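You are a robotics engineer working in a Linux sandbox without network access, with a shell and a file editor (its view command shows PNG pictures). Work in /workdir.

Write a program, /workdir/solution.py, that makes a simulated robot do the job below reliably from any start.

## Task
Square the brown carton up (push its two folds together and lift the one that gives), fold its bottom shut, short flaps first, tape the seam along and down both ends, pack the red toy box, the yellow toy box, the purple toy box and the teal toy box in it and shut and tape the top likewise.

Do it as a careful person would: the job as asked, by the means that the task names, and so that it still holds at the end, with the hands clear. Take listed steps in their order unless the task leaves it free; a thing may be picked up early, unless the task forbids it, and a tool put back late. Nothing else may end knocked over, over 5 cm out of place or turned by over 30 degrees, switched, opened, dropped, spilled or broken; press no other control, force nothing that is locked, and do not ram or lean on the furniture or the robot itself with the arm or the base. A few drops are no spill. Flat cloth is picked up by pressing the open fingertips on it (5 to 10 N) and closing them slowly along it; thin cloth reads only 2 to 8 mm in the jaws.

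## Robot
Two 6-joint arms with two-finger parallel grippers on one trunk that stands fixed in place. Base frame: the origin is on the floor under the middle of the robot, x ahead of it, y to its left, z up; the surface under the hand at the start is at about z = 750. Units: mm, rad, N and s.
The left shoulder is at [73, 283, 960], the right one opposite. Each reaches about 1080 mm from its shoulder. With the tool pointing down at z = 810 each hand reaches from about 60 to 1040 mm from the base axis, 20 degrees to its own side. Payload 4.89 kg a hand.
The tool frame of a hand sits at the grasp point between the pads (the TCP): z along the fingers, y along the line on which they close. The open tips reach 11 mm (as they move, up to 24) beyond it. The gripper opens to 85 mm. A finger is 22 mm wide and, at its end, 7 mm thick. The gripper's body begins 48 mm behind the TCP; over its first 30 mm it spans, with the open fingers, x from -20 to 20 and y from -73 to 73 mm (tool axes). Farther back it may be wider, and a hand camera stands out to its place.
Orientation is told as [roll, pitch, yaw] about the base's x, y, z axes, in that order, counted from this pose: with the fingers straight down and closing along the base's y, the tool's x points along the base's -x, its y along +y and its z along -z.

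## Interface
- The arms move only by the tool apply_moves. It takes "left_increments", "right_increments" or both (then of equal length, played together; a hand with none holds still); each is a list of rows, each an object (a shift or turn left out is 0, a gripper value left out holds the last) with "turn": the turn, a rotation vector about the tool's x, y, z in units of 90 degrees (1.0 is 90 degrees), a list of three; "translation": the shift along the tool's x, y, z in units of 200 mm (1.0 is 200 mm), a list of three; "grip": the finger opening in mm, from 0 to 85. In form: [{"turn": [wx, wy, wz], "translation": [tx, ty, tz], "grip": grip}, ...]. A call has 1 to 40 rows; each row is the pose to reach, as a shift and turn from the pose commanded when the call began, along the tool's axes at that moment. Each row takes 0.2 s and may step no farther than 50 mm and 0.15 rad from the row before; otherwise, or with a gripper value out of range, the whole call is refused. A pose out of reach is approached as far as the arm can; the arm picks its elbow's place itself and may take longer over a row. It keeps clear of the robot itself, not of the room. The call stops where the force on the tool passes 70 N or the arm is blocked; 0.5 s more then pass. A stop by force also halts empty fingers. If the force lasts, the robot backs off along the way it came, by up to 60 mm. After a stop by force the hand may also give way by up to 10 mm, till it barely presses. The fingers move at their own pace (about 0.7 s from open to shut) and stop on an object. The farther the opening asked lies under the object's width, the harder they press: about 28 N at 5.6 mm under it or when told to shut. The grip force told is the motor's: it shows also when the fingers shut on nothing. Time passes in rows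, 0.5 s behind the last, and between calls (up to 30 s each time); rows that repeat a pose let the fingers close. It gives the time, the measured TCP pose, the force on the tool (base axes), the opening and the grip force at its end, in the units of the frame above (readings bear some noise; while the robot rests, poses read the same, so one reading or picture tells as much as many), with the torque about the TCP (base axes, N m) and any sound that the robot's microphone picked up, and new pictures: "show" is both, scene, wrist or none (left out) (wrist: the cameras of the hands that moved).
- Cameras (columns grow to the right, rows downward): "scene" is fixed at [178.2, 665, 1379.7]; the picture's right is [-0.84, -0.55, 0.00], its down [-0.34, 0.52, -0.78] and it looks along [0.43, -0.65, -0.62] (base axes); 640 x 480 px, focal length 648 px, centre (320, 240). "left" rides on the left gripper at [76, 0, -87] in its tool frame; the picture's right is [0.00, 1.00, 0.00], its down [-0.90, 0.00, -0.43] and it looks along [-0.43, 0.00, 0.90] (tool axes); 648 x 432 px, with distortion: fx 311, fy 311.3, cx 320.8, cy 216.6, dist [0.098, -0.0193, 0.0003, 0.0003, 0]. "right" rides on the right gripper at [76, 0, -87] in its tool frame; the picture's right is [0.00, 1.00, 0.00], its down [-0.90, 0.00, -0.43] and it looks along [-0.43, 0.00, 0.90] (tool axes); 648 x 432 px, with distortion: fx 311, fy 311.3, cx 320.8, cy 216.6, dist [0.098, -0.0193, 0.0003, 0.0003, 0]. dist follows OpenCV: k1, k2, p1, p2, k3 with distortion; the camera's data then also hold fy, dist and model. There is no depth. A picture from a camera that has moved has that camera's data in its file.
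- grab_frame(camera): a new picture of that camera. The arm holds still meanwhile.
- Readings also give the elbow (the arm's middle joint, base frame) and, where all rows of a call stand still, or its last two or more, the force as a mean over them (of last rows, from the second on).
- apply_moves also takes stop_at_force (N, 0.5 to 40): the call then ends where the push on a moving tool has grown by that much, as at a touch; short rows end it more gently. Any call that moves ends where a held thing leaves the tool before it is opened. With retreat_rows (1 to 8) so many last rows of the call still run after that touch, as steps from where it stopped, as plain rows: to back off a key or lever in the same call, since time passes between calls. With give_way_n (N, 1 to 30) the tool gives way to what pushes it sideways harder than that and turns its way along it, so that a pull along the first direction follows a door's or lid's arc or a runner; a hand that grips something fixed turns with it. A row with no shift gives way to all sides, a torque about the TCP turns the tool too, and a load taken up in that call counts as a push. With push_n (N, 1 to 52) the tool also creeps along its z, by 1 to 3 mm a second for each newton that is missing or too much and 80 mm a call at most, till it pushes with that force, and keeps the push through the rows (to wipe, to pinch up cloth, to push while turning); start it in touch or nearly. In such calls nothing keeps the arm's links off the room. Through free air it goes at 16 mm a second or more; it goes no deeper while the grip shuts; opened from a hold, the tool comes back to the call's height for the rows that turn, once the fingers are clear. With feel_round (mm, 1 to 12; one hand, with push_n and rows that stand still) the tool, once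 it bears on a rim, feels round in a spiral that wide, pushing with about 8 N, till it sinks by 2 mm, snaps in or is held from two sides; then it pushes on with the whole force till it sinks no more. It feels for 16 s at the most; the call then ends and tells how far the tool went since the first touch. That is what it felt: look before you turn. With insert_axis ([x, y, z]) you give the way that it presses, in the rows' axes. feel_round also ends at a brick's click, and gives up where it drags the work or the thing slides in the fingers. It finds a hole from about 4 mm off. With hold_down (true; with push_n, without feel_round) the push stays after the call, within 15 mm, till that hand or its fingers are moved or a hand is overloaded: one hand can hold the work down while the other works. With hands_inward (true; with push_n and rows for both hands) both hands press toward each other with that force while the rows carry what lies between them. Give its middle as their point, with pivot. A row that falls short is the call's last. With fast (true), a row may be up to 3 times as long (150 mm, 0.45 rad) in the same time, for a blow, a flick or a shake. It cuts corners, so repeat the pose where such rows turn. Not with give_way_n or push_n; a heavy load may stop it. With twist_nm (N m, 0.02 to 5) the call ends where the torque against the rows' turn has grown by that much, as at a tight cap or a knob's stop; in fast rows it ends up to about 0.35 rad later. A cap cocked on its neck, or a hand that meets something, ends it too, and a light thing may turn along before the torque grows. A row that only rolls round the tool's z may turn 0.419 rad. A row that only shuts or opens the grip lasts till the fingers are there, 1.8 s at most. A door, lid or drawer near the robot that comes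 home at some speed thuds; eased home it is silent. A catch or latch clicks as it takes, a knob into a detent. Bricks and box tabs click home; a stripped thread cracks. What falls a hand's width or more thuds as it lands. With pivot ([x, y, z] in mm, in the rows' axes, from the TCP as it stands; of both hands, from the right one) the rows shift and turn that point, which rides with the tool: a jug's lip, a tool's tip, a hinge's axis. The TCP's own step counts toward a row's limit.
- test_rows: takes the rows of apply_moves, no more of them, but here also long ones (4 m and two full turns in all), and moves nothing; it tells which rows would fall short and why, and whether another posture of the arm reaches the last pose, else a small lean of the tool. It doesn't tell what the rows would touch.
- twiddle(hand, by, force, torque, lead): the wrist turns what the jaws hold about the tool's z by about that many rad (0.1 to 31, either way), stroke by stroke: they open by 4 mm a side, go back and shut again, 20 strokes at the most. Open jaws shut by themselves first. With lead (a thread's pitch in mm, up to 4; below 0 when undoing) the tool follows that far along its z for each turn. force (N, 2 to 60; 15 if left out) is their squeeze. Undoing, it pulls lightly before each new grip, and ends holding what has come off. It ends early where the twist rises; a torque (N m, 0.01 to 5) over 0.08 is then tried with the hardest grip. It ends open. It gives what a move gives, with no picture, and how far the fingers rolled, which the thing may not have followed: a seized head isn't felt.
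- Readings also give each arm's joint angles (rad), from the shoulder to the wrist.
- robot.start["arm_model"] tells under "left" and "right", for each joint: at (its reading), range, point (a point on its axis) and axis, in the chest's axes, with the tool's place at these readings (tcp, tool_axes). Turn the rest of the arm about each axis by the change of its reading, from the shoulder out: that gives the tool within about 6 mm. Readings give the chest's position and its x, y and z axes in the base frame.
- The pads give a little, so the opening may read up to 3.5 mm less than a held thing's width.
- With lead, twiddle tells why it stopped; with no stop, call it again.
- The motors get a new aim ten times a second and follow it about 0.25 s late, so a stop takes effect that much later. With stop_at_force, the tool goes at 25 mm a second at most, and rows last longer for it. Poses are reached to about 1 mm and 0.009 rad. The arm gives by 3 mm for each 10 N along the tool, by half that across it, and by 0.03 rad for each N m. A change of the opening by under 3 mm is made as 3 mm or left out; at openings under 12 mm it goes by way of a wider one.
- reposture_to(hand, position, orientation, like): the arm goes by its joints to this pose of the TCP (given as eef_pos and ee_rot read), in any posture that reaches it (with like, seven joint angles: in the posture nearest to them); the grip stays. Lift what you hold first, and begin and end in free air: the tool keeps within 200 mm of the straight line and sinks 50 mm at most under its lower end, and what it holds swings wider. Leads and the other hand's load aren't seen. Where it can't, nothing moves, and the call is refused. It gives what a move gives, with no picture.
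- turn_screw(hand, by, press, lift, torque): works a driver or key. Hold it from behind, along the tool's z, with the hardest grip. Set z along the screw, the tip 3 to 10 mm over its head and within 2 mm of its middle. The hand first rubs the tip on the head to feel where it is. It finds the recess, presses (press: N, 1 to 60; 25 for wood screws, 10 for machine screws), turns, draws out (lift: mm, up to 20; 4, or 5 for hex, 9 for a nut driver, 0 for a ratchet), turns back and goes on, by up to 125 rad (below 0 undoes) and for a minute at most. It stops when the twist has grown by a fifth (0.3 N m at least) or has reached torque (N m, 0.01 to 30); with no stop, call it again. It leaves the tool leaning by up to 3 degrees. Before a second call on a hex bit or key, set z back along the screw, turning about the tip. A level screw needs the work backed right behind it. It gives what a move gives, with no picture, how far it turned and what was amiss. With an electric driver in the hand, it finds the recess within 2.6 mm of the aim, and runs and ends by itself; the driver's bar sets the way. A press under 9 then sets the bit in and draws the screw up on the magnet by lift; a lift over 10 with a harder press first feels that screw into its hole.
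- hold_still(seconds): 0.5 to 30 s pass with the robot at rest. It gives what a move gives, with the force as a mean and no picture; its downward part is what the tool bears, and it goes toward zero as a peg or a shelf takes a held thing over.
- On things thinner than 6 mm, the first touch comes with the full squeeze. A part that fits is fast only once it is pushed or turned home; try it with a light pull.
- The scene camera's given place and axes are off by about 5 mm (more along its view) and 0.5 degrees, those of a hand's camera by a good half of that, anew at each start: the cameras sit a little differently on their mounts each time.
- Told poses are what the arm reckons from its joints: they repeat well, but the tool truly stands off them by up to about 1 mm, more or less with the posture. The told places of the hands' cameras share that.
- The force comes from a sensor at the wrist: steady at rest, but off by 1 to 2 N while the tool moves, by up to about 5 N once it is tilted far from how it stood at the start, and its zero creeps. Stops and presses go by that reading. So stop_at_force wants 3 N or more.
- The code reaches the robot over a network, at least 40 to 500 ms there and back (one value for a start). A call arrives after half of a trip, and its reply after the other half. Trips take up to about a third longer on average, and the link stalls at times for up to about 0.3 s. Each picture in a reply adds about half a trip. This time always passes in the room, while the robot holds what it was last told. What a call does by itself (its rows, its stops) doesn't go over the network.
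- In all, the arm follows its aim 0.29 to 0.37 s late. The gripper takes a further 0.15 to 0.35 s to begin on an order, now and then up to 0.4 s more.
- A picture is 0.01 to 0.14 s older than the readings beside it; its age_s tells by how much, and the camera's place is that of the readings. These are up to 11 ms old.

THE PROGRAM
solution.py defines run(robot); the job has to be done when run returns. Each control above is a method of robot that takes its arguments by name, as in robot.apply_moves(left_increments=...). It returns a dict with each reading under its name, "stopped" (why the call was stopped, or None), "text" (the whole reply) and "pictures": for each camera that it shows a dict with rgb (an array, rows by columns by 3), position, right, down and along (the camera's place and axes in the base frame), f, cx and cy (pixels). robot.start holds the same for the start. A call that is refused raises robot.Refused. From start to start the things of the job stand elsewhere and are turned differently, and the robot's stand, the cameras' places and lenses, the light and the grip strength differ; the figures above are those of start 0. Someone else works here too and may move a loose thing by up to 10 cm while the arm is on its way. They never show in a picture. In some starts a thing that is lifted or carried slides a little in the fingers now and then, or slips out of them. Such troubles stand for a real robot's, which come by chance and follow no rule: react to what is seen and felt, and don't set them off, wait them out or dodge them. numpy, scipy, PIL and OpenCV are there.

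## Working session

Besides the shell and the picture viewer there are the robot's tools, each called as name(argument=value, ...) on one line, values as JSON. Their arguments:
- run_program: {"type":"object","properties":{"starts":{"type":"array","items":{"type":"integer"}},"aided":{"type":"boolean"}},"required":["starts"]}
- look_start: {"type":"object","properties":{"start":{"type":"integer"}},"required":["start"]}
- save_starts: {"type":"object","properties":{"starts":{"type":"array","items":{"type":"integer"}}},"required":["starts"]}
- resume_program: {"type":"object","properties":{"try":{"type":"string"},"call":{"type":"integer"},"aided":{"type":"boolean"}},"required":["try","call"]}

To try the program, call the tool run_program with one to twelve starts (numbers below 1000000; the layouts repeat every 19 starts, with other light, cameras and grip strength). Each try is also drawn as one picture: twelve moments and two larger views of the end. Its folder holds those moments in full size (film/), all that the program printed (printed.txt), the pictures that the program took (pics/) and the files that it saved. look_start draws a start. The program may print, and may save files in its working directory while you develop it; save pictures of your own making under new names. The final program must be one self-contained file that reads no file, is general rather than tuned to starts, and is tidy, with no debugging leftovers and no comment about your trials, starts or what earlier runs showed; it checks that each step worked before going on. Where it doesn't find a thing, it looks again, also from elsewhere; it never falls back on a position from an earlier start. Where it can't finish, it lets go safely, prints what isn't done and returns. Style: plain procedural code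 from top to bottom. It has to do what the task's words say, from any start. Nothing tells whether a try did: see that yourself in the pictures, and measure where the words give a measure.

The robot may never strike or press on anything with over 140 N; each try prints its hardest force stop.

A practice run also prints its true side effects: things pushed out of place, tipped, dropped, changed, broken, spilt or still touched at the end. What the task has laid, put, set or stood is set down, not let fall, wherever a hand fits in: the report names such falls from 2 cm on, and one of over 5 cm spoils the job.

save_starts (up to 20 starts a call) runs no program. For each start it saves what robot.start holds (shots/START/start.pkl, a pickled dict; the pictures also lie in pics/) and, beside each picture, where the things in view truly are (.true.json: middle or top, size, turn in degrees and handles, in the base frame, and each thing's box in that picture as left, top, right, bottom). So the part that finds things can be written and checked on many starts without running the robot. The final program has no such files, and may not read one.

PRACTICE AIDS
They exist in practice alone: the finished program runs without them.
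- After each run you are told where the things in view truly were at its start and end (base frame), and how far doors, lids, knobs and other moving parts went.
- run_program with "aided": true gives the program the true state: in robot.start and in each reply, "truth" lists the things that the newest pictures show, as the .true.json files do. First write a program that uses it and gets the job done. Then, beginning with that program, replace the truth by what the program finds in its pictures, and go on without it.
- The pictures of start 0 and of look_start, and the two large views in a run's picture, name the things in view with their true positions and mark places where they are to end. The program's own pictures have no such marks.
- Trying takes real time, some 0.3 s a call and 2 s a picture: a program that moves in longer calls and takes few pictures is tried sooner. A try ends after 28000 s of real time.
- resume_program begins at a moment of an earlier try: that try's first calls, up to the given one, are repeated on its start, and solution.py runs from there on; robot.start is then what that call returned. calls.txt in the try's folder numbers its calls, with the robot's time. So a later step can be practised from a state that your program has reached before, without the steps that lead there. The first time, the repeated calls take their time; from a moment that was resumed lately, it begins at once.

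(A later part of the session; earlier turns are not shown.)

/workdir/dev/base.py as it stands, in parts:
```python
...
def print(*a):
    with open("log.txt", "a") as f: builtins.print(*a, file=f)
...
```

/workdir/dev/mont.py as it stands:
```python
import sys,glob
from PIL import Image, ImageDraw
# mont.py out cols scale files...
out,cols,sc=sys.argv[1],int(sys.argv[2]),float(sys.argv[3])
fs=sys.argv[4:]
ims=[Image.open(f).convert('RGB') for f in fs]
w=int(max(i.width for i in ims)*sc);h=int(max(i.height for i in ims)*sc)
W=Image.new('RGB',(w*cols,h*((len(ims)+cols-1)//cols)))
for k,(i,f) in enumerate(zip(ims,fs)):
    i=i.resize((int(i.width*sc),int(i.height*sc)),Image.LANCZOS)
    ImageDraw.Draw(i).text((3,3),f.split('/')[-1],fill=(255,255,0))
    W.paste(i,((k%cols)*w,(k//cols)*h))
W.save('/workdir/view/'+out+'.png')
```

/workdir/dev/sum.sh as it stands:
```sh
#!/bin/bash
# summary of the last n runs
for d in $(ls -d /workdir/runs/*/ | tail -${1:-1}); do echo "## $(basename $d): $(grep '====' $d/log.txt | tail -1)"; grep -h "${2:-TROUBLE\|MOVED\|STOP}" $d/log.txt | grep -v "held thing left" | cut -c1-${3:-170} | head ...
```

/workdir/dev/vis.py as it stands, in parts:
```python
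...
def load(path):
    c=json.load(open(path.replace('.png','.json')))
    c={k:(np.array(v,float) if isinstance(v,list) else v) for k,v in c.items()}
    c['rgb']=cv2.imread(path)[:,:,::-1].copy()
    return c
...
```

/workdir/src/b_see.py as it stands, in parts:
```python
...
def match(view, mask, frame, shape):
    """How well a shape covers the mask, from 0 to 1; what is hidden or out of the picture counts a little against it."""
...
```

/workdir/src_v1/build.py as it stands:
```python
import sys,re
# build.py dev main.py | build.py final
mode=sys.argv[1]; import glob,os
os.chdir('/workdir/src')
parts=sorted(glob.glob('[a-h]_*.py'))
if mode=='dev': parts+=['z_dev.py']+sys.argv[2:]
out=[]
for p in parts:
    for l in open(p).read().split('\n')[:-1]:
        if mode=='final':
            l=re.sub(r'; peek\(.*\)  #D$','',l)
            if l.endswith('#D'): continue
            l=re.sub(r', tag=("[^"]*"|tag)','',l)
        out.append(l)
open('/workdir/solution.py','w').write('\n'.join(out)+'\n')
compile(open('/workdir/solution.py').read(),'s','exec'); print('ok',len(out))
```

```bash
cd /workdir; dev/sum.sh 6 "TROUBLE\|MOVED\|STOP\|FAILED\|GLANCE" 150 8
```

```text
## 072_start11: ==== #657 t1296 cpu57 put the tape gun back
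TROUBLE the yellow toy box has been moved
      GLANCE
## 072_start19: ==== #678 t1506 cpu69 put the tape gun back
TROUBLE the red toy box has been moved
      GLANCE
      audit #365 box err [1.7 0.5 0. ] 0.1 bB=90 fB=89 lB=89 rB=89 bW=89 lW=90 rW=90 MOVED red 5.6,23.7,-0.4
## 072_start20: ==== #669 t1495 cpu61 put the tape gun back
      audit #26 box err [-1.2  0.9 -6. ] 0.3 bW=178 lW=2 rW=2 MOVED leaflet 6.0,-106.0,2.0
TROUBLE the red toy box has been moved
      GLANCE
## 072_start25: ==== #617 t1276 cpu53 put the tape gun back
## 072_start26: ==== #652 t1405 cpu49 put the tape gun back
## 072_start9: ==== #530 t1194 cpu49 pack the purple toy box
      audit #18 box err [-2.6 -1.4 -6. ] -0.6 bW=178 lW=2 rW=2 MOVED yellow -8.4,23.9,1.0
      GLANCE
      GLANCE
      audit #150 box err [-1.8 -1.1  0. ] -0.5 bB=37 fB=43 lB=86 rB=86 bW=90 lW=89 rW=89 MOVED yellow -8.5,23.9,0.7
      GLANCE
      GLANCE
TROUBLE the red toy box slipped out of the fingers
      GLANCE
```

```bash
cd /workdir; sed -n '/turn the carton over/,$p' runs/072_start9/log.txt | grep -v "look down\|lookout\|look at carton\|carton 0\|audit\|free \|found.*err -\?[0-3]\." | cut -c1-170 | head -90
```

```text
==== #331 t787 cpu42 turn the carton over
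      GLANCE
      found yellow 0.98 369,344,64 err -8.4,23.9,1.0
      here 44
#341 t811 over toy | L 650,179,851 F-0,0,-0 w72
#344 t818 down | L 650,180,780 F-0,1,-0 w72
#345 t820 shut | L 650,179,780 F-0,1,0 w51
#346 t822 lift | L 650,179,810 F-1,1,-1 w51
#347 t824 to carton | L 648,178,984 F-1,-0,-0 w45 STOP row 6 (left hand): the held thing left the tool; [sync] TXT heard: thud
TROUBLE the red toy box slipped out of the fingers
      peek #350 bB=89 fB=89 lB=89 rB=89 lW=89
#351 t827  | R 320,-580,1165 F1,0,-0 w85
#352 t828  | L 648,179,1029 F-1,0,-1 w45
#353 t834  | L 320,580,1119 F-1,0,-1 w45 | R 320,-580,1120 F0,0,1 w85
      inside 0
      GLANCE
      here 44
#370 t870 over toy | L 647,179,850 F-1,0,0 w72
#373 t876 down | L 647,179,780 F-0,0,-0 w72
#374 t879 shut | L 647,179,781 F-1,0,1 w51
#375 t880 lift | L 647,179,810 F-2,-0,-2 w51
#377 t887 to carton | L 508,-49,981 F-1,0,-2 w51
#378 t889 over carton | L 380,-95,981 F-1,1,-1 w51
#382 t897 in | L 380,-90,850 F-1,1,-1 w51
      felt 5.7 at 64.4
#419 t959 open | L 379,-90,788 e2/0.4 F-0,1,-0 w62
#420 t963 out | L 379,-90,981 F-1,1,-0 w63
      inside 2665
==== #422 t968 cpu47 pack the red toy box
      here 43
#433 t995 over toy | L 396,312,850 F-1,1,0 w72
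#436 t1001 down | L 395,312,780 F-1,1,-0 w72
#437 t1004 shut | L 395,312,780 F-1,1,0 w52
#438 t1005 lift | L 395,312,810 F-2,1,-1 w52
#440 t1015 to carton | L 526,-102,981 F-1,1,-0 w52
#441 t1017 over carton | L 399,-148,980 F-1,1,-1 w52
#445 t1025 in | L 401,-152,851 F-1,0,-1 w52
      felt 6.6 at 66.0
#485 t1092 open | L 401,-152,787 e3/0.4 F-1,1,-1 w62
#486 t1096 out | L 401,-152,981 F-0,1,-2 w62
      inside 2580
==== #488 t1100 cpu48 pack the yellow toy box
      here 43
#499 t1126 over toy | L 508,162,850 F-0,1,0 w72
#502 t1132 down | L 508,161,780 F-0,0,1 w72
#503 t1135 shut | L 508,161,781 F-0,1,2 w52
#504 t1137 lift | L 509,161,810 F-0,1,-2 w52
#506 t1148 to carton | L 507,-50,982 F-0,0,-1 w52
#507 t1150 over carton | L 380,-95,981 F-1,1,-0 w52
#511 t1158 in | L 378,-90,850 F-0,1,-1 w52
      felt 5.5 at 24.9
#527 t1186 open | L 379,-91,828 e3/0.2 F0,1,-0 w62
#528 t1189 out | L 378,-91,981 F-0,1,-1 w62
      inside 3407
==== #530 t1194 cpu49 pack the purple toy box
      here 43
#540 t1215 over toy | L 583,320,850 F0,0,-0 w72
#543 t1222 down | L 583,320,780 F-1,0,-0 w72
#544 t1225 shut | L 583,320,781 F-1,0,-0 w51
#545 t1226 lift | L 583,320,810 F-2,0,-1 w51
#546 t1231 to carton | L 526,-102,981 F-1,1,-1 w51
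#547 t1233 over carton | L 400,-148,981 F0,-0,-1 w51
#551 t1240 in | L 402,-153,902 F0,1,-0 w51 STOP row 13 (left hand): touch; the commanded pose now lies on the row's line, as far along as the tool got
TROUBLE an arm met something
      peek #554 bB=89 fB=89 lB=89 rB=89 fT=8 bW=90 lW=89 rW=89
#555 t1244  | R 320,-580,1165 F0,0,-1 w85
#556 t1245  | L 403,-152,946 F-0,0,-1 w51
#557 t1248 other away | R 320,-580,1120 F0,0,-0 w85
#558 t1254 over place | L 536,202,1131 F-0,0,-0 w44 STOP row 26 (left hand): the held thing left the tool; [sync] TXT heard: thud
TROUBLE in back off the teal toy box slipped out of the fingers
#559 t1258  | L 320,580,1120 F-0,0,-0 w45 | R 320,-580,1120 F1,0,0 w85
      inside 0
      here -120
      best -47 [ 392.7 -146.7  803. ] -90
      route 1 room -79 of -81 beside
#578 t1308 beside | L 340,53,1071 F-3,2,1 w0 | R 207,-253,1070 F1,1,0 w0 TXT right hand out of reach, approached as far as the arm can: row 15 (row 15: the arm would meet
#579 t1310 beside | L 354,43,1035 F-4,3,2 w0 | R 242,-279,1041 F2,2,0 w0 TXT right hand out of reach, approached as far as the arm can: row 6 (row 6: the arm would meet t
#580 t1312 beside | L 354,43,1018 F-3,3,2 w0 | R 242,-279,1041 F2,2,0 w0 TXT right hand out of reach, approached as far as the arm can: row 1 (row 1: the arm would meet t
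TROUBLE the right arm does not reach its way
      peek #583 bB=89 fB=89 lB=89 rB=89 fT=8 bW=90 lW=89 rW=89
#584 t1315  | R 251,-317,1063 F2,3,0 w0
#585 t1317  | L 385,67,1039 F-4,4,2 w0
      route 1 room -2 of -10 None
#586 t1321  | L 322,580,1121 F-1,-0,-0 w0 | R 321,-580,1118 F1,0,-0 w0
      here -120
      best -47 [ 392.7 -146.7  803. ] -90
      route 1 room -79 of -81 beside
#594 t1351 beside | L 341,54,1070 F-3,3,1 w0 | R 212,-255,1069 F2,1,0 w0 TXT right hand out of reach, approached as far as the arm can: row 15 (row 15: the arm would meet
#595 t1353 beside | L 353,42,1035 F-4,2,1 w0 | R 240,-279,1043 F2,2,1 w0 TXT right hand out of reach, approached as far as the arm can: row 6 (row 6: the arm would meet t
#596 t1354 beside | L 353,42,1018 F-3,3,2 w0 | R 240,-279,1042 F2,1,1 w0 TXT right hand out of reach, approached as far as the arm can: row 1 (row 1: the arm would meet t
```

```bash
cd /workdir; sed -n '/pack the purple/,$p' runs/072_start9/log.txt | grep "audit\|found" | cut -c1-170 | head -12; grep -n "MOVED\|GLANCE" -A1 runs/072_start9/log.txt | grep "found\|MOVED" | cut -c1-150; grep "found leaflet" runs/072_*/log.txt runs/06[4-6]*/log.txt | cut -c1-120
```

```text
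      audit #537 box err [-4.1 -1.5  0. ] -0.4 bB=89 lB=89 rB=89 bW=90 lW=89 rW=89
      found teal 0.96 602,314,74 err -0.3,-0.0,-0.1
      found teal 0.96 602,315,74 err -0.0,1.5,-0.0
      audit #550 box err [15.4 63.7  0. ] 35.5 bB=89 fB=89 lB=89 rB=89 fT=2 bW=90 lW=89 rW=89
      found teal 0.96 477,226,51 err -1.6,1.6,-0.6
      found teal 0.98 479,225,51 err -0.3,1.3,-1.0
      audit #574 box err [-0.9 -3.8  0. ] 0.0 bB=89 lB=89 rB=89 fT=8 bW=90 lW=89 rW=89
      audit #577 box err [-2.7 -1.4  0. ] -0.8 bB=89 fB=89 lB=89 rB=89 fT=8 bW=90 lW=89 rW=89
      audit #593 box err [-2.6 -1.6  0. ] -0.7 bB=89 fB=89 lB=89 rB=89 fT=8 bW=90 lW=89 rW=89
      audit #609 box err [-2.5 -1.5  0. ] -0.6 bB=89 fB=89 lB=89 rB=89 fT=8 bW=90 lW=89 rW=89
      audit #624 box err [-2.6 -1.7  0. ] -0.6 bB=89 fB=89 lB=89 rB=89 fT=8 bW=90 lW=89 rW=89
      audit #640 box err [-2.8 -1.4  0. ] -0.7 bB=89 fB=89 lB=89 rB=89 fT=8 bW=90 lW=89 rW=89
22:      audit #18 box err [-2.6 -1.4 -6. ] -0.6 bW=178 lW=2 rW=2 MOVED yellow -8.4,23.9,1.0
54-      found yellow 0.98 376,322,63 err -0.5,2.1,-0.2
135-      found yellow 0.98 369,344,64 err -8.5,23.9,0.7
138:      audit #150 box err [-1.8 -1.1  0. ] -0.5 bB=37 fB=43 lB=86 rB=86 bW=90 lW=89 rW=89 MOVED yellow -8.5,23.9,0.7
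271-      found yellow 0.98 377,322,63 err -0.4,2.4,0.1
302-      found yellow 0.98 369,344,64 err -8.4,23.9,1.0
328-      found yellow 0.98 377,322,63 err -0.3,2.3,-0.1
runs/072_start11/log.txt:      found leaflet 1.01 842,-131,-79 
runs/072_start19/log.txt:      found leaflet 1.18 863,-161,-82 
runs/072_start20/log.txt:      found leaflet 1.24 827,-341,-88 
runs/072_start25/log.txt:      found leaflet 1.51 770,-197,-85 
runs/072_start26/log.txt:      found leaflet 1.38 758,-71,-84 
runs/072_start9/log.txt:      found leaflet 1.61 764,-161,-87 
runs/064_start13/log.txt:      found leaflet 1.12 767,-5,-90 
runs/064_start16/log.txt:      found leaflet 1.19 989,67,-41 
runs/064_start2/log.txt:      found leaflet 1.47 806,-275,-87 
runs/064_start4/log.txt:      found leaflet 1.70 731,-170,-92 
runs/065_start10/log.txt:      found leaflet 2.00 677,-206,-74 
runs/065_start12/log.txt:      found leaflet 1.36 797,-209,-88 
runs/065_start3/log.txt:      found leaflet 1.36 929,85,-56 
runs/065_start4/log.txt:      found leaflet 1.70 731,-170,-92 
runs/065_start5/log.txt:      found leaflet 1.50 737,-251,-88 
runs/065_start8/log.txt:      found leaflet 1.77 722,-185,-88 
runs/066_start0/log.txt:      found leaflet 1.30 842,-161,-83 
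runs/066_start1/log.txt:      found leaflet 1.32 830,-233,-90 
runs/066_start2/log.txt:      found leaflet 1.47 806,-278,-88 
runs/066_start3/log.txt:      found leaflet 1.35 929,85,-56 
runs/066_start5/log.txt:      found leaflet 1.50 737,-254,-89 
runs/066_start6/log.txt:      found leaflet 1.46 773,-191,-84 
runs/066_start7/log.txt:      found leaflet 0.90 752,-65,-83 
runs/066_start8/log.txt:      found leaflet 1.76 722,-185,-88 
```

```bash
cd /workdir; python3 - <<'E'
import re,glob
L=open('runs/072_start9/calls.txt').read().split('\n')
print([l[:90] for l in L if re.match(r'\s*(508|509|510|548|549|550)\b',l)])
fs=sorted(glob.glob('runs/072_start9/pics/*.png')); print([f.split('/')[-1] for f in fs[-175:-120]])
E
```

```text
['508 1150.2 s grab_frame', '509 1150.9 s grab_frame', '510 1151.4 s grab_frame', '548 1233.8 s grab_frame', '549 1234.4 s grab_frame', '550 1235.0 s grab_frame']
['095_right.png', '106_left.png', '107_right.png', '109_scene.png', '110_left.png', '111_right.png', '113_left.png', '114_right.png', '117_scene.png', '118_left.png', '119_right.png', '128_left.png', '129_right.png', '132_scene.png', '133_left.png', '134_right.png', '173_left.png', '174_right.png', '176_scene.png', '177_left.png', '178_right.png', '180_left.png', '181_right.png', '183_right.png', '187_right.png', '191_right.png', '197_right.png', '201_left.png', '202_right.png', '208_right.png', '209_scene.png', '210_left.png', '211_right.png', '267_right.png', '274_right.png', '295_left.png', '296_right.png', '298_right.png', '300_left.png', '301_right.png', '303_scene.png', '304_left.png', '305_right.png', '307_left.png', '308_right.png', '310_scene.png', '311_left.png', '312_right.png', '320_left.png', '321_right.png', '323_scene.png', '324_left.png', '325_right.png', '334_left.png',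 '335_right.png']
```

```bash
cd /workdir; ls runs/072_start9/pics/*.png | sed 's/.*\///' | awk -F_ '$1>500 && $1<575' | tr '\n' ' '; python3 - <<'E'
import glob,json,numpy as np
for f in sorted(glob.glob('/workdir/runs/072_start9/pics/*_left.json')):
    p=json.load(open(f))['position']
    if 1060<p[2]<1075 and 350<p[0]<440 and p[1]<0: print(f[-13:],np.round(p))
E
```

```text
530_left.png 532_scene.png 533_left.png 534_right.png 536_left.png 537_right.png 539_left.png 543_left.png 550_scene.png 551_left.png 552_right.png 572_left.png 574_scene.png 420_left.json [ 406. -167. 1067.]
484_left.json [ 373.  -75. 1066.]
551_left.json [ 406. -166. 1068.]
591_left.json [ 372.  -76. 1068.]
```

```bash
cd /workdir; python3 dev/mont.py a 2 0.9 runs/072_start9/pics/{484,591}_left.png runs/072_start9/pics/{551,620,621,622,623,624,625,626,627,628,629,630,631,632,633,634,635,636,637,638,639,640}_left.png 2>/dev/null || { python3 - <<'E'
import glob,json,numpy as np
for f in sorted(glob.glob('/workdir/runs/072_start9/pics/6*_left.json')): print(f[-13:],np.round(json.load(open(f))['position']))
E
}
```

```text
604_left.json [ 388. -122. 1203.]
606_left.json [ 452.  202. 1166.]
608_left.json [ 394.  225. 1166.]
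611_left.json [ 319.  170. 1244.]
614_left.json [ 208.  137. 1032.]
618_left.json [ 305.  198. 1032.]
624_left.json [ 362.  107. 1113.]
631_left.json [ 318.  170. 1244.]
634_left.json [ 313.  199. 1031.]
640_left.json [ 361.  106. 1114.]
647_left.json [ 318.  170. 1243.]
650_left.json [ 312.  200. 1031.]
655_left.json [ 362.  106. 1096.]
662_left.json [ 319.  170. 1244.]
665_left.json [ 312.  199. 1032.]
671_left.json [ 361.  107. 1114.]
678_left.json [ 317.  170. 1243.]
681_left.json [ 312.  200. 1031.]
687_left.json [ 362.  107. 1114.]
```

```bash
cd /workdir; python3 dev/mont.py a 3 0.7 runs/072_start9/pics/{484,551,591}_left.png
```

```text
(no output)
```

View /workdir/view/a.png

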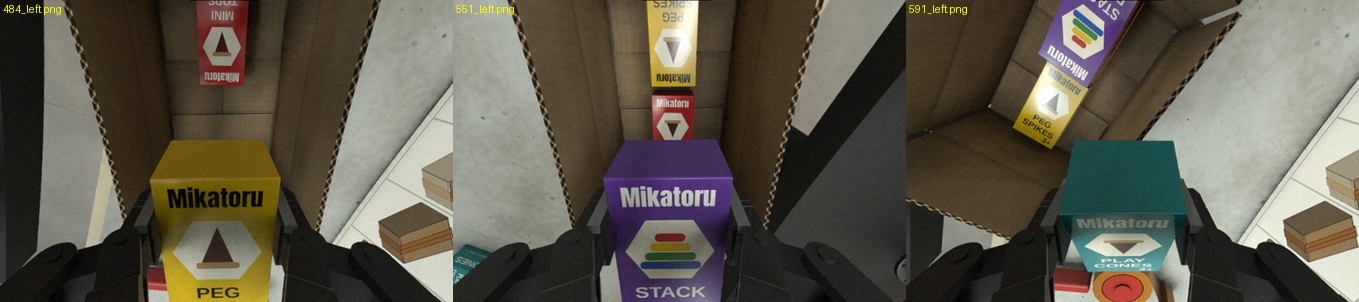

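```bash
cd /workdir; ls runs/072_start20/pics/*.png | head -6;  python3 dev/mont.py a 3 0.7 $(ls runs/072_start20/pics/*.png | grep -v "/000" | head -3)
```

```text
runs/072_start20/pics/000_left.png
runs/072_start20/pics/000_right.png
runs/072_start20/pics/000_scene.png
runs/072_start20/pics/002_scene.png
runs/072_start20/pics/003_left.png
runs/072_start20/pics/004_right.png
```

View /workdir/view/a.png

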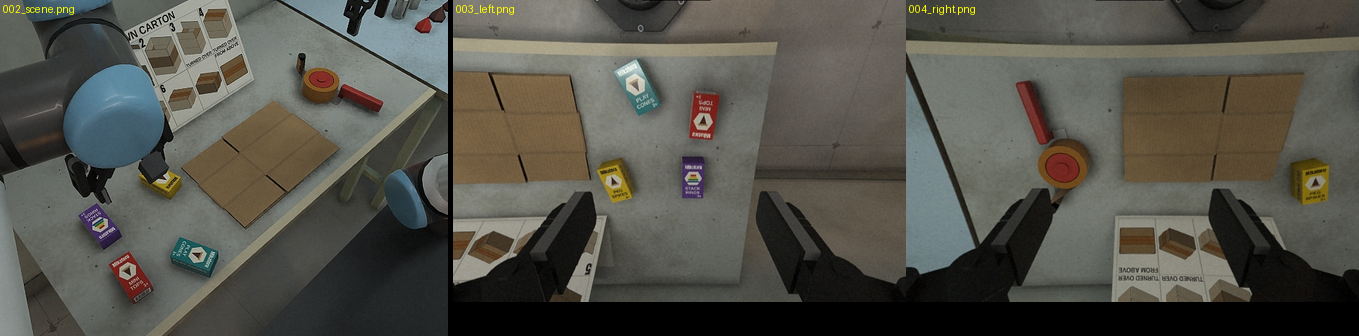

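```bash
cd /workdir/src; ls -la; wc -l *.py; cat build.py
```

```text
total 124
drwxr-xr-x  2 agent agent  4096 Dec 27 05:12 .
drwxr-xr-x 12 agent agent  4096 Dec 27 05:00 ..
-rw-r--r--  1 agent agent 11832 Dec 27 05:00 a_geo.py
-rw-r--r--  1 agent agent 12471 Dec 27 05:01 b_see.py
-rw-r--r--  1 agent agent   905 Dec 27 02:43 build.py
-rw-r--r--  1 agent agent  4466 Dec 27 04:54 c_arm.py
-rw-r--r--  1 agent agent 23700 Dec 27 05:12 d_act.py
-rw-r--r--  1 agent agent  6391 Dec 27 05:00 e_plan.py
-rw-r--r--  1 agent agent  8443 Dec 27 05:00 f_look.py
-rw-r--r--  1 agent agent  9182 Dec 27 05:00 g_job.py
-rw-r--r--  1 agent agent   781 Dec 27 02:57 t2.py
-rw-r--r--  1 agent agent   910 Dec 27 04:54 t3.py
-rw-r--r--  1 agent agent   232 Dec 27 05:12 t4.py
-rw-r--r--  1 agent agent  6363 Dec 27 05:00 z_dev.py
  307 a_geo.py
  260 b_see.py
   20 build.py
   83 c_arm.py
  460 d_act.py
  147 e_plan.py
  163 f_look.py
  243 g_job.py
   14 t2.py
   19 t3.py
    6 t4.py
  102 z_dev.py
 1824 total
import sys,re,glob,os
# build.py dev main.py [state.pkl] | build.py final
mode=sys.argv[1]
saved=open(sys.argv[3],'rb').read() if len(sys.argv)>3 else None
os.chdir('/workdir/src')
parts=sorted(glob.glob('[a-h]_*.py'))
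if mode=='dev': parts+=['z_dev.py']+[a for a in sys.argv[2:3] if a!='-']
out=[]
for p in parts:
    for l in open(p).read().split('\n')[:-1]:
        if mode=='final':
            if l.endswith('#D'):
                m=re.match(r'(.*?); (peek|audit|true_grasp|mark|state\["why"\] =)',l)
                if not m or re.match(r'\s*(log|found|why|mark)\b',l): continue
                l=m.group(1)
            l=re.sub(r', tag=("[^"]*"|None|tag)','',l)
        elif l=='SAVED = None' and saved: l='SAVED = %r'%saved
        out.append(l)
open('/workdir/solution.py','w').write('\n'.join(out).rstrip('\n')+'\n')
compile(open('/workdir/solution.py').read(),'s','exec'); print('ok',len(out))
```

```bash
cd /workdir/src; cat a_geo.py b_see.py
```

```text
"""Square up a flat carton, tape its bottom, pack four toy boxes and tape its top.

Lengths are in mm and angles in degrees. Poses are 4 x 4 matrices in the base frame.
The carton's frame sits in the middle of its walls: x along the seam, from the left
end to the right one, y away from the robot, z up.
"""
import itertools
import re
from functools import partial

import cv2
import numpy as np
from scipy.optimize import minimize
from scipy.spatial import ConvexHull
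from scipy.spatial.distance import cdist
from scipy.spatial.transform import Rotation

HANDS = ("left", "right")
X, Y, Z = np.eye(3)
TABLE = 750.0
TOOL_DOWN = np.diag([-1.0, 1.0, -1.0])
TOYS = ("red", "yellow", "purple", "teal")
NAMES = {"flat": "flat carton", "gun": "tape gun", "leaflet": "leaflet", **{toy: toy + " toy box" for toy in TOYS}}

state = {}


class Trouble(Exception):
    """A step did not work."""


# ---------------------------------------------------------------- geometry

def vec(*parts):
    return np.array(parts, float)


def unit(v):
    return np.asarray(v, float) / np.linalg.norm(v)


def cos(angle):
    return np.cos(np.radians(angle))


def sin(angle):
    return np.sin(np.radians(angle))


def heading(angle):
    return vec(cos(angle), sin(angle), 0)


def bearing(v):
    return np.degrees(np.arctan2(v[1], v[0]))


def rot(axis, angle):
    return Rotation.from_rotvec(unit(axis) * np.radians(angle)).as_matrix()


def pose(point=(0, 0, 0), axes=np.eye(3)):
    result = np.eye(4)
    result[:3, :3] = axes
    result[:3, 3] = point
    return result


def placed(x, y, z, yaw):
    return pose((x, y, z), rot(Z, yaw))


def axes_from(z, x):
    """Axes with the given z, and with x as near to the given one as can be."""
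    z = unit(z)
    x = unit(x - z * (x @ z))
    return np.column_stack([x, np.cross(z, x), z])


def shifted(start, shift):
    return pose(start[:3, 3] + shift, start[:3, :3])


def carried(frame, points):
    return np.asarray(points, float) @ frame[:3, :3].T + frame[:3, 3]


def apart(a, b):
    """Distance and angle between two poses."""
    angle = Rotation.from_matrix(a[:3, :3].T @ b[:3, :3]).magnitude()
    return np.linalg.norm(b[:3, 3] - a[:3, 3]), np.degrees(angle)


def between(a, b, part):
    turn = Rotation.from_matrix(a[:3, :3].T @ b[:3, :3]).as_rotvec()
    axes = a[:3, :3] @ Rotation.from_rotvec(part * turn).as_matrix()
    return pose(a[:3, 3] + part * (b[:3, 3] - a[:3, 3]), axes)


def leaning(toward, tilt, camera):
    """Axes of a tool that points down, its wrist tilted toward one side."""
    return axes_from(-Z * cos(tilt) - toward * sin(tilt), camera)


def tip_reach(opening):
    return np.sqrt(57.0 ** 2 - (opening / 2 - 6) ** 2) - 32.8


def touching(point, normal, axes, opening=0, finger=0):
    """Tool pose in which a fingertip meets a surface; finger -1 or 1 names one of the open pair."""
    half = vec(11, 3.5 if finger else 7, 0)
    middle = vec(0, finger * (opening / 2 + 3.5), tip_reach(opening))
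    return pose(point - axes @ (middle - half * np.clip(4 * normal @ axes, -1, 1)), axes)


# ---------------------------------------------------------------- moving

def measured(hand):
    reply = state["reply"]
    return pose(reply[hand + "_eef_pos"], Rotation.from_euler("xyz", reply[hand + "_ee_rot"]).as_matrix() @ TOOL_DOWN)


def force(hand):
    reply = state["reply"]
    return np.array(reply.get(hand + "_mean force") or reply[hand + "_contact_force"], float)


def opening(hand):
    return state["reply"][hand + "_grip_width"]


def rows_through(ways, step, turn):
    """Cuts the hands' lists of poses into short rows that keep in step with each other."""
    legs = max(len(way) for way in ways.values())
    ways = {hand: [state[hand]] + way + way[-1:] * (legs - len(way)) for hand, way in ways.items()}
    rows = []
    for leg in range(legs):
        spans = [apart(way[leg], way[leg + 1]) for way in ways.values()]
        count = max(1, int(np.ceil(max(max(d / step, a / turn) for d, a in spans) - 1e-6)))
        for i in range(1, count + 1):
            rows.append({hand: between(way[leg], way[leg + 1], i / count) for hand, way in ways.items()})
    return rows


def increment(hand, target, grip):
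    change = np.linalg.inv(state[hand]) @ target
    row = {"translation": (change[:3, 3] / 200).tolist(),
           "turn": (Rotation.from_matrix(change[:3, :3]).as_rotvec() / (np.pi / 2)).tolist()}
    return row if grip is None else dict(row, grip=float(grip))


def move(left=None, right=None, grips=(None, None), step=40.0, turn=7.5, rest=0, gently=False, **options):
    """Leads the hands through poses, one or a list for each; gently: they are not to meet anything hard."""
    tag = state["tag"] = options.pop("tag", "")  #D
    if gently:
        options["stop_at_force"] = 28
    grips = dict(zip(HANDS, grips))
    ways = {}
    for hand, way in zip(HANDS, (left, right)):
        if way is not None or grips[hand] is not None:
            ways[hand] = way if isinstance(way, list) else [state[hand] if way is None else way]
    rows = rows_through(ways, step, turn)
    rows += rows[-1:] * rest
    state["views"] = None
    stops = 0
    while rows:
        count = min(len(rows), 40, int(160 / turn))
        calls = {hand + "_increments": [increment(hand, row[hand], grips[hand]) for row in rows[:count]] for hand in ways}
        reply = state["reply"] = state["robot"].apply_moves(**calls, **options)
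        state["heard"] += reply["text"].partition("heard: ")[2].split("\n")[0] + " "
        state.update(rows[count - 1])
        stopped = reply["stopped"] or reply["text"].partition("out of reach")[2]
        if stopped:
            count = min(count, int((re.findall(r"row (\d+)", stopped) or [count])[0]))
            state.update({hand: measured(hand) for hand in (HANDS if "measured one" in stopped else ways)})
        report(tag, ways, count == len(rows))  #D
        check_hold()
        stops += bool(stopped)
        short_by, hand = max((apart(state[hand], rows[count - 1][hand])[0], hand) for hand in ways)
        if "left the tool" in stopped and stops < 9:
            count -= 1
        elif reply["stopped"]:
            raise Trouble("an arm met something")
        elif short_by > 15 or stops > 4:
            state["barred"][hand].append(rows[count - 1][hand])
            raise Trouble("the %s arm does not reach its way" % hand)
        rows = rows[count:]
        if rows:
            rows = rows_through({hand: [rows[0][hand]] for hand in ways}, step, turn) + rows[1:]


def take_hold(name, width, grasp):
    """Notes what the fingers have shut on; grasp: the tool in the thing's frame."""
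    hand = hand_for(name)
    if abs(opening(hand) - width) > 5:
        move_hand(hand, None, grip=width + 25, rest=3, tag="missed")
        raise Trouble("the fingers missed the %s" % NAMES[name])
    state["held"] = {"hand": hand, "name": name, "width": width, "grasp": grasp, "from": state["places"].pop(name)}


def check_hold():
    held = state["held"]
    if held and opening(held["hand"]) < held["width"] - 5:
        state["held"], state["fallen"][held["name"]] = None, state[held["hand"]]
        raise Trouble("the %s slipped out of the fingers" % NAMES[held["name"]])


def move_hand(hand, way, grip=None, **options):
    move(**{hand: way}, grips=[grip if other == hand else None for other in HANDS], **options)


def hand_for(name):
    return "right" if name == "gun" else "left"


def hand_at(out):
    return "right" if out[0] > 0 else "left"


def move_at(box, out, way, **options):
    """Leads the hand at one end of the carton through poses in the carton's frame."""
    move_hand(hand_at(out), [box @ p for p in way], **options)


def move_both(frame, pairs, **options):
    """Leads both hands through pairs of poses that are given in a thing's frame."""
    move([frame @ pair[0] for pair in pairs], [frame @ pair[1] for pair in pairs], **options)


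def feel(hand, start, way, push, reach):
    """Steps from a free pose along a way till the hand pushes with this force; tells how far that was."""
    move_hand(hand, start, step=15, rest=3, tag="free")
    state["free force"], depth, felt = force(hand), 0.0, 0.0
    while felt < push - 0.6:
        depth += np.clip((push - felt) * 0.3, 0.6, 3) if way[2] else np.clip((push - felt) * 1.2, 1, 5)
        if depth > reach:
            raise Trouble("the %s hand did not meet what it felt for" % hand)
        move_hand(hand, shifted(start, depth * way), rest=2, tag=None)
        felt = (state["free force"] - force(hand)) @ way
    log("      felt %.1f at %.1f" % (felt, depth))  #D
    return depth


def raised(hand, target, height, upright=False):
    """A pose over the target, drawn toward the shoulder where the arm does not reach so far."""
    axes = axes_from(-Z, target[:3, 0]) if upright else target[:3, :3]
    result = pose(target[:3, 3] + Z * max(0, height - target[2, 3]), axes)
    while np.linalg.norm(arm_plane(hand, result)[3]) > 800:
        result = shifted(result, -8 * heading(bearing(result[:3, 3] - shoulder(hand))))
    return result


def across(hand, start, end, count, bow):
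    """Poses on the way to `end` on which the last joint turns evenly; bow: they swing round the shoulder."""
    first, last = twist(hand, start), twist(hand, end)
    spokes = [(bearing(v), np.linalg.norm(v[:2])) for v in (start[:3, 3] - shoulder(hand), end[:3, 3] - shoulder(hand))]
    way = []
    for part in np.arange(1, count) / count:
        step = between(start, twisted(hand, end, first), part)
        if bow:
            angle, radius = vec(1 - part, part) @ spokes
            step[:2, 3] = (shoulder(hand) + radius * heading(angle))[:2]
        way.append(twisted(hand, step, first + part * (last - first)))
    return way + [end]


def resting(hand):
    return pose((320, 580 if hand == "left" else -580, 1120), TOOL_DOWN)


def room_with(poses, things):
    """The room with the hands in these poses, or where they are, and with what they hold."""
    left, right = [poses.get(hand, state[hand]) for hand in HANDS]
    return room_at(left, right, things, gun_held_at(right))


def way_room(ways):
    """The least room that the arms have on these ways."""
    things = obstacles()
    return min(room_with(row, things) for row in rows_through(ways, 50, 12))


def route_to(hand, target, height, upright, detour, bow):
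    """A way up, across and down; detour: it leads by the hand's place of rest."""
    if sum(apart(state[hand], target)) < 30:
        return [target]
    start, end = [raised(hand, p, height, upright) for p in (state[hand], target)]
    if detour:
        return [start] + across(hand, start, resting(hand), 2, bow) + across(hand, resting(hand), end, 2, bow) + [target]
    return [start] + across(hand, start, end, 4, bow) + [target]


def travel(left=None, right=None, height=1070, **options):
    """Takes the hands to these poses by the plainest route that leaves room."""
    targets = {hand: target for hand, target in zip(HANDS, (left, right)) if target is not None}
    enough = min(8, way_room({hand: [state[hand]] for hand in HANDS}) - 2, room_with(targets, obstacles()) - 2)
    routes = []
    for more, upright, detours, bow in itertools.product((0, 70), (False, True), ((), ("left",), ("right",), HANDS), (False, True)):
        if set(detours) <= set(targets):
            route = {hand: route_to(hand, target, height + more, upright, hand in detours, bow) for hand, target in targets.items()}
            routes.append((way_room(route), route))
            if routes[-1][0] >= enough:
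                break
    log("      route %d room %.0f of %.0f %s" % (len(routes), max(r[0] for r in routes), enough, options.get("tag"))) if len(routes) > 2 or routes[-1][0] < 8 else 0  #D
    move(**max(routes, key=lambda option: round(option[0]))[1], **options)


# ---------------------------------------------------------------- shapes

def block(low, high):
    return np.array(list(itertools.product(*zip(low, high))), float)


def disc(middle, radius):
    return np.array([middle + radius * heading(a) for a in range(0, 360, 15)])


def drum(x, y, radius):
    return np.vstack([disc(vec(x, y, z), radius) for z in (-24, 24)])


def turned(shape, axes):
    return [part @ axes.T for part in shape]


def hinge(out):
    """Middle of the upper flap's hinge on the carton's side `out`."""
    return out * 111.5 + 47 * Z if out[0] else out * 76.5 + 50.5 * Z


def carton_shape(short, far, near, legs):
    """Walls and flaps, the upper flaps folded by these angles; legs: it stands on its other flaps."""
    parts = [] if legs else [block((-112, -77, -53), (112, 77, -50))]
    for out, angle, width in ((X, short, 71), (-X, short, 71), (Y, far, 106), (-Y, near, 106)):
        top, along = hinge(out), np.cross(Z, out)
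        foot = top * vec(1, 1, -1)
        edges = [(top, foot, width + 6), (top, top + 75 * (Z * cos(angle) - out * sin(angle)), width)]
        if legs:
            edges.append((foot, foot - 75 * Z, width))
        parts += [np.array([end + side * half * along for end in (a, b) for side in (-1, 1)]) for a, b, half in edges]
    return parts


def tube_shape(angle):
    """The carton lying open on a long wall, about the middle of its walls."""
    slant = vec(77 * cos(angle), 0, 77 * sin(angle))
    ring = [-111 * X - slant, 111 * X - slant, 111 * X + slant, -111 * X + slant]
    return [np.array([p + y * Y for p in (ring[i - 1], ring[i]) for y in (-125, 125)]) for i in range(4)]


FLAT_SHAPE = [block((-185, -125.5, 0), (185, 125.5, 7))]
GUN_SHAPE = [disc(vec(31, 10, 27), 37), block((-153, -27, -15), (-34, -7, 15))]
TAPE_SHAPE = [drum(31, 10, 51), np.vstack([drum(139, -50, 12), drum(60, -33, 1)])]
LEAFLET_SLOPE = unit(vec(0, 136, 265))

# The ways in which a thing can rest, by the height of its middle; the usual one comes first.
FACE_DOWN, ON_EDGE = TABLE + 27, TABLE + 47
TOY_FORMS = {TABLE + 20: [block((-26, -48, -20), (26, 48, 20))],
             TABLE + 26: [block((-20, -48, -26), (20, 48, 26))],
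             ON_EDGE: [block((-26, -20, -47), (26, 20, 49))]}
GUN_FORMS = {TABLE + 29: GUN_SHAPE,
             FACE_DOWN: turned([disc(vec(31, 10, -24), 37)[1:12], GUN_SHAPE[1]], rot(Y, -4) @ rot(X, 180)),
             ON_EDGE: turned([block((-153, -27, -17), (-28, -7, 16))], rot(Y, -7) @ rot(X, 90))}

# hue from, hue to, least saturation
COLOURS = {"red": (-18, 13, 0.25), "yellow": (39, 60, 0.36), "purple": (245, 290, 0.2), "teal": (165, 198, 0.24),
           "card": (20, 39, 0.28), "tape": (18, 38, 0.6), "print": (20, 42, 0.16)}


# ---------------------------------------------------------------- seeing

def colour_cast(image):
    """The camera's colour of the grey that fills most of a wide view."""
    level = image.sum(2) + 1
    shares = image / level[..., None]
    lit = (level > np.percentile(level, 35)) & (level < 740)
    grey = np.median(shares[lit], 0)
    for _ in range(3):
        grey = np.median(shares[lit & (np.abs(shares - grey).max(2) < 0.02)], 0)
    return 3 * grey


def view_from(picture, camera):
    lens = np.array([[picture["f"], 0, picture["cx"]], [0, picture.get("fy", picture["f"]), picture["cy"]], [0, 0, 1]])
    image = np.asarray(picture["rgb"], np.float32)
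    if picture.get("dist") is not None:
        image = cv2.undistort(image, lens, np.asarray(picture["dist"], float))
    image = cv2.GaussianBlur(image, (0, 0), 0.8)
    if camera not in state["casts"]:
        state["casts"][camera] = colour_cast(image)
    hue, saturation, value = cv2.split(cv2.cvtColor((image / state["casts"][camera]).astype(np.float32), cv2.COLOR_RGB2HSV))
    value /= np.percentile(value, 70)
    axes = np.column_stack([picture["right"], picture["down"], picture["along"]])
    place = pose(picture["position"], axes) @ pose(state["mounts"].get(camera, np.zeros(3)))
    hidden = (value < 0.12) | ((value < 0.5) & (saturation < 0.25))
    return {"camera": place, "lens": lens, "hue": (hue + 60) % 360 - 60, "saturation": saturation, "value": value, "seen": ~hidden}


def grab(camera):
    return view_from(state["robot"].grab_frame(camera=camera)["pictures"][camera], camera)


def pixels(view, points):
    rays = (points - view["camera"][:3, 3]) @ view["camera"][:3, :3] @ view["lens"].T
    return rays[..., :2] / np.maximum(rays[..., 2:], 10)


def point_at(view, pixel, height):
    ray = view["camera"][:3, :3] @ np.linalg.solve(view["lens"], [*pixel, 1])
    return view["camera"][:3, 3] + ray * (height - view["camera"][2, 3]) / min(ray[2], -0.05)


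def coloured(view, colour, glare=False):
    """A colour's mask; glare: what is washed out by the light counts too."""
    low, high, pale = COLOURS[colour]
    mask = (view["hue"] > low) & (view["hue"] < high) & (view["saturation"] > pale * (0.42 if glare else 1))
    return (mask & view["seen"]).astype(np.uint8)


def patches(view, colour, glare):
    """A colour's mask, with the print on the toy boxes filled in, and the middles of its largest patches."""
    mask = coloured(view, colour, glare)
    mask &= cv2.dilate(cv2.erode(mask, np.ones((2, 2), np.uint8)), np.ones((3, 3), np.uint8))
    count, labels, stats, middles = cv2.connectedComponentsWithStats(cv2.dilate(mask, np.ones((5, 5), np.uint8)))
    largest = [i for i in 1 + np.argsort(-stats[1:, cv2.CC_STAT_AREA])[:4] if stats[i, cv2.CC_STAT_AREA] > 150]
    if colour in TOYS:
        for i in largest:
            cv2.fillConvexPoly(mask, cv2.convexHull(cv2.findNonZero(mask * (labels == i))), 1)
    return mask, [middles[i] for i in largest]


def outline(view, frame, shape, corner, size):
    canvas = np.zeros(size[::-1], np.uint8)
    for part in shape:
        points = np.clip(pixels(view, carried(frame, part)) - corner, -2000, 2000)
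        cv2.fillConvexPoly(canvas, cv2.convexHull(np.round(points * 16).astype(np.int32)), 255, cv2.LINE_AA, 4)
    return canvas


def match(view, mask, frame, shape):
    """How well a shape covers the mask, from 0 to 1; what is hidden or out of the picture counts a little against it."""
    edge = 200
    size = (mask.shape[1] + 2 * edge, mask.shape[0] + 2 * edge)
    drawn = outline(view, frame, shape, (-edge, -edge), size) > 127
    inside = drawn[edge:-edge, edge:-edge]
    ring = cv2.dilate(inside.astype(np.uint8), np.ones((13, 13), np.uint8)) > 0
    shown = (inside & view["seen"]).sum()
    return (inside & (mask > 0)).sum() / (shown + (ring & ~inside & (mask > 0)).sum() + 0.6 * (drawn.sum() - shown) + 1)


def support(sights, frame, shape):
    """The pixels of the masks that a shape covers, less the others that it covers."""
    return sum(np.sum((outline(view, frame, shape, (0, 0), mask.shape[::-1]) > 127) * (2.0 * mask - view["seen"])) for view, mask in sights)


def fit(sights, model, start, steps):
    """Adjusts a model's numbers till its outline lies on the masks; sights: (view, mask) pairs.

    model(numbers) gives a frame and a shape. Tells the match and the numbers.
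    """
    frame, shape = model(start)
    windows = []
    for view, mask in sights:
        spots = pixels(view, carried(frame, np.vstack(shape)))
        limit = np.array(mask.shape[::-1])
        low = np.clip(spots.min(0) - 60, 0, limit - 2).astype(int)
        high = np.clip(spots.max(0) + 60, low + 2, limit).astype(int)
        weights = cv2.GaussianBlur((2.0 * mask - 1) * (view["seen"] | (mask > 0)), (0, 0), 1.2).astype(np.float32)
        windows.append((view, low, tuple(high - low), weights[low[1]:high[1], low[0]:high[0]].copy()))

    def cost(numbers):
        drawing = model(numbers)
        return -sum(float(np.vdot(outline(view, *drawing, low, size), weights)) for view, low, size, weights in windows)

    for scale in (1, 0.3):
        simplex = start + np.vstack([np.zeros(len(steps)), scale * np.diag(steps)])
        start = minimize(cost, start, method="Nelder-Mead", options={"initial_simplex": simplex, "xatol": 0.05, "fatol": 1e9, "maxfev": 250}).x
    return np.mean([match(view, mask, *model(start)) for view, mask in sights]), start


def refine(sights, frame, shape):
    """Shifts and turns a shape on the table till it fits; tells the match and the frame."""
    def model(numbers):
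        return placed(*numbers[:2], frame[2, 3], numbers[2]), shape

    quality, numbers = fit(sights, model, np.r_[frame[:2, 3], bearing(frame[:3, 0])], (12, 12, 6))
    return quality, model(numbers)[0]


def find(view, colour, shape, height, yaws, anchors=(np.zeros(3),)):
    """The best place of a shape in a view, as (match, frame); anchors: the middles of its patches of colour."""
    best = (0.0, None)
    for glare in (False, True):
        mask, middles = patches(view, colour, glare)
        for middle in middles:
            guesses = [placed(*(point_at(view, middle, height + anchor[2]) - rot(Z, yaw) @ anchor)[:2], height, yaw)
                       for anchor in anchors for yaw in yaws]
            quality, frame = refine([(view, mask)], max(guesses, key=lambda guess: support([(view, mask)], guess, shape)), shape)
            if quality > best[0] and 100 < frame[0, 3] < 1200 and abs(frame[1, 3]) < 1000:
                best = (quality, frame)
        if best[0] > 0.94:
            break
    return best


def looks(name):
    """A loose thing's colour and its forms."""
    return ("red", GUN_FORMS) if name == "gun" else (name, TOY_FORMS)


def toward_roll(view, handle):
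    """The frame of the gun on its edge, given that of its handle; None if there is no roll of tape at either end."""
    ends = [handle, handle @ placed(-181, 0, 0, 180)]
    matches = [match(view, coloured(view, "tape"), end, turned(TAPE_SHAPE[:1], rot(X, 90))) for end in ends]
    return ends[np.argmax(matches)] if max(matches) > 0.3 else None


def find_loose(view, name):
    """Finds the gun or a toy box, which may rest on any side once it has fallen."""
    colour, forms = looks(name)
    results = [(0, 0.0, None)]
    for height in list(forms)[:3 if name in state["fallen"] else 1]:
        shape = forms[height]
        yaws = range(0, 360, 8) if name == "gun" else range(0, 180, 15)
        quality, frame = find(view, colour, shape, height, yaws, [part.mean(0) for part in shape])
        if quality and (name, height) == ("gun", ON_EDGE):
            frame = toward_roll(view, frame)
        if frame is not None:
            results.append((support([(view, patches(view, colour, False)[0])], frame, shape) * (quality > 0.7), quality, frame))
    return max(results, key=lambda result: result[:2])[1:]


def find_leaflet(views):
    """The leaflet's frame, from its two rows of four brown drawings on white."""
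    def on_sheet(spots):
        return np.array([x * X - 96 * Y + up * LEAFLET_SLOPE for x, up in spots])

    columns = (-156, -52, 52, 156)
    drawn = on_sheet([(x + dx, up) for x in columns for dx in (-25, 0, 25) for up in (55, 85, 190, 215, 235)])
    blank = on_sheet([(x, up) for x in range(-200, 201, 25) for up in (15, 140, 280)]
                     + [(x, up) for x in (-206, 206) for up in range(40, 260, 25)])

    def best_of(xs, ys, yaws, blur):
        maps = [np.pad(cv2.GaussianBlur(coloured(view, "print") * 1.0, (0, 0), blur), 1) for view in views]
        places = np.array([(x, y, TABLE) for x in xs for y in ys])
        results = []
        for yaw in yaws:
            score = 0
            for view, brown in zip(views, maps):
                for spots, weight in ((drawn, 1), (blank, -1.5)):
                    at = np.round(pixels(view, places[:, None] + spots @ rot(Z, yaw).T)).astype(int) + 1
                    score += weight * brown[at[..., 1].clip(0, brown.shape[0] - 1), at[..., 0].clip(0, brown.shape[1] - 1)].mean(1)
            results.append((score.max(), *places[score.argmax(), :2], yaw))
        return max(results)

    _, x, y, yaw = best_of(range(500, 1150, 15), range(-500, 400, 15), range(-140, -9, 7), 3)
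    near = np.arange(-18, 19, 3)
    quality, x, y, yaw = best_of(x + near, y + near, yaw + near / 3, 1.5)
    return quality, placed(x, y, TABLE, yaw)


def viewing(point, toward, tilt, distance):
    """The pose in which a hand's camera sees a point, well clear of the fingers, from this side and this far off."""
    axes = leaning(toward, tilt - 20, toward)
    return pose(point + distance * (toward * sin(tilt) + Z * cos(tilt)) - axes @ vec(76, 0, -87), axes)
```

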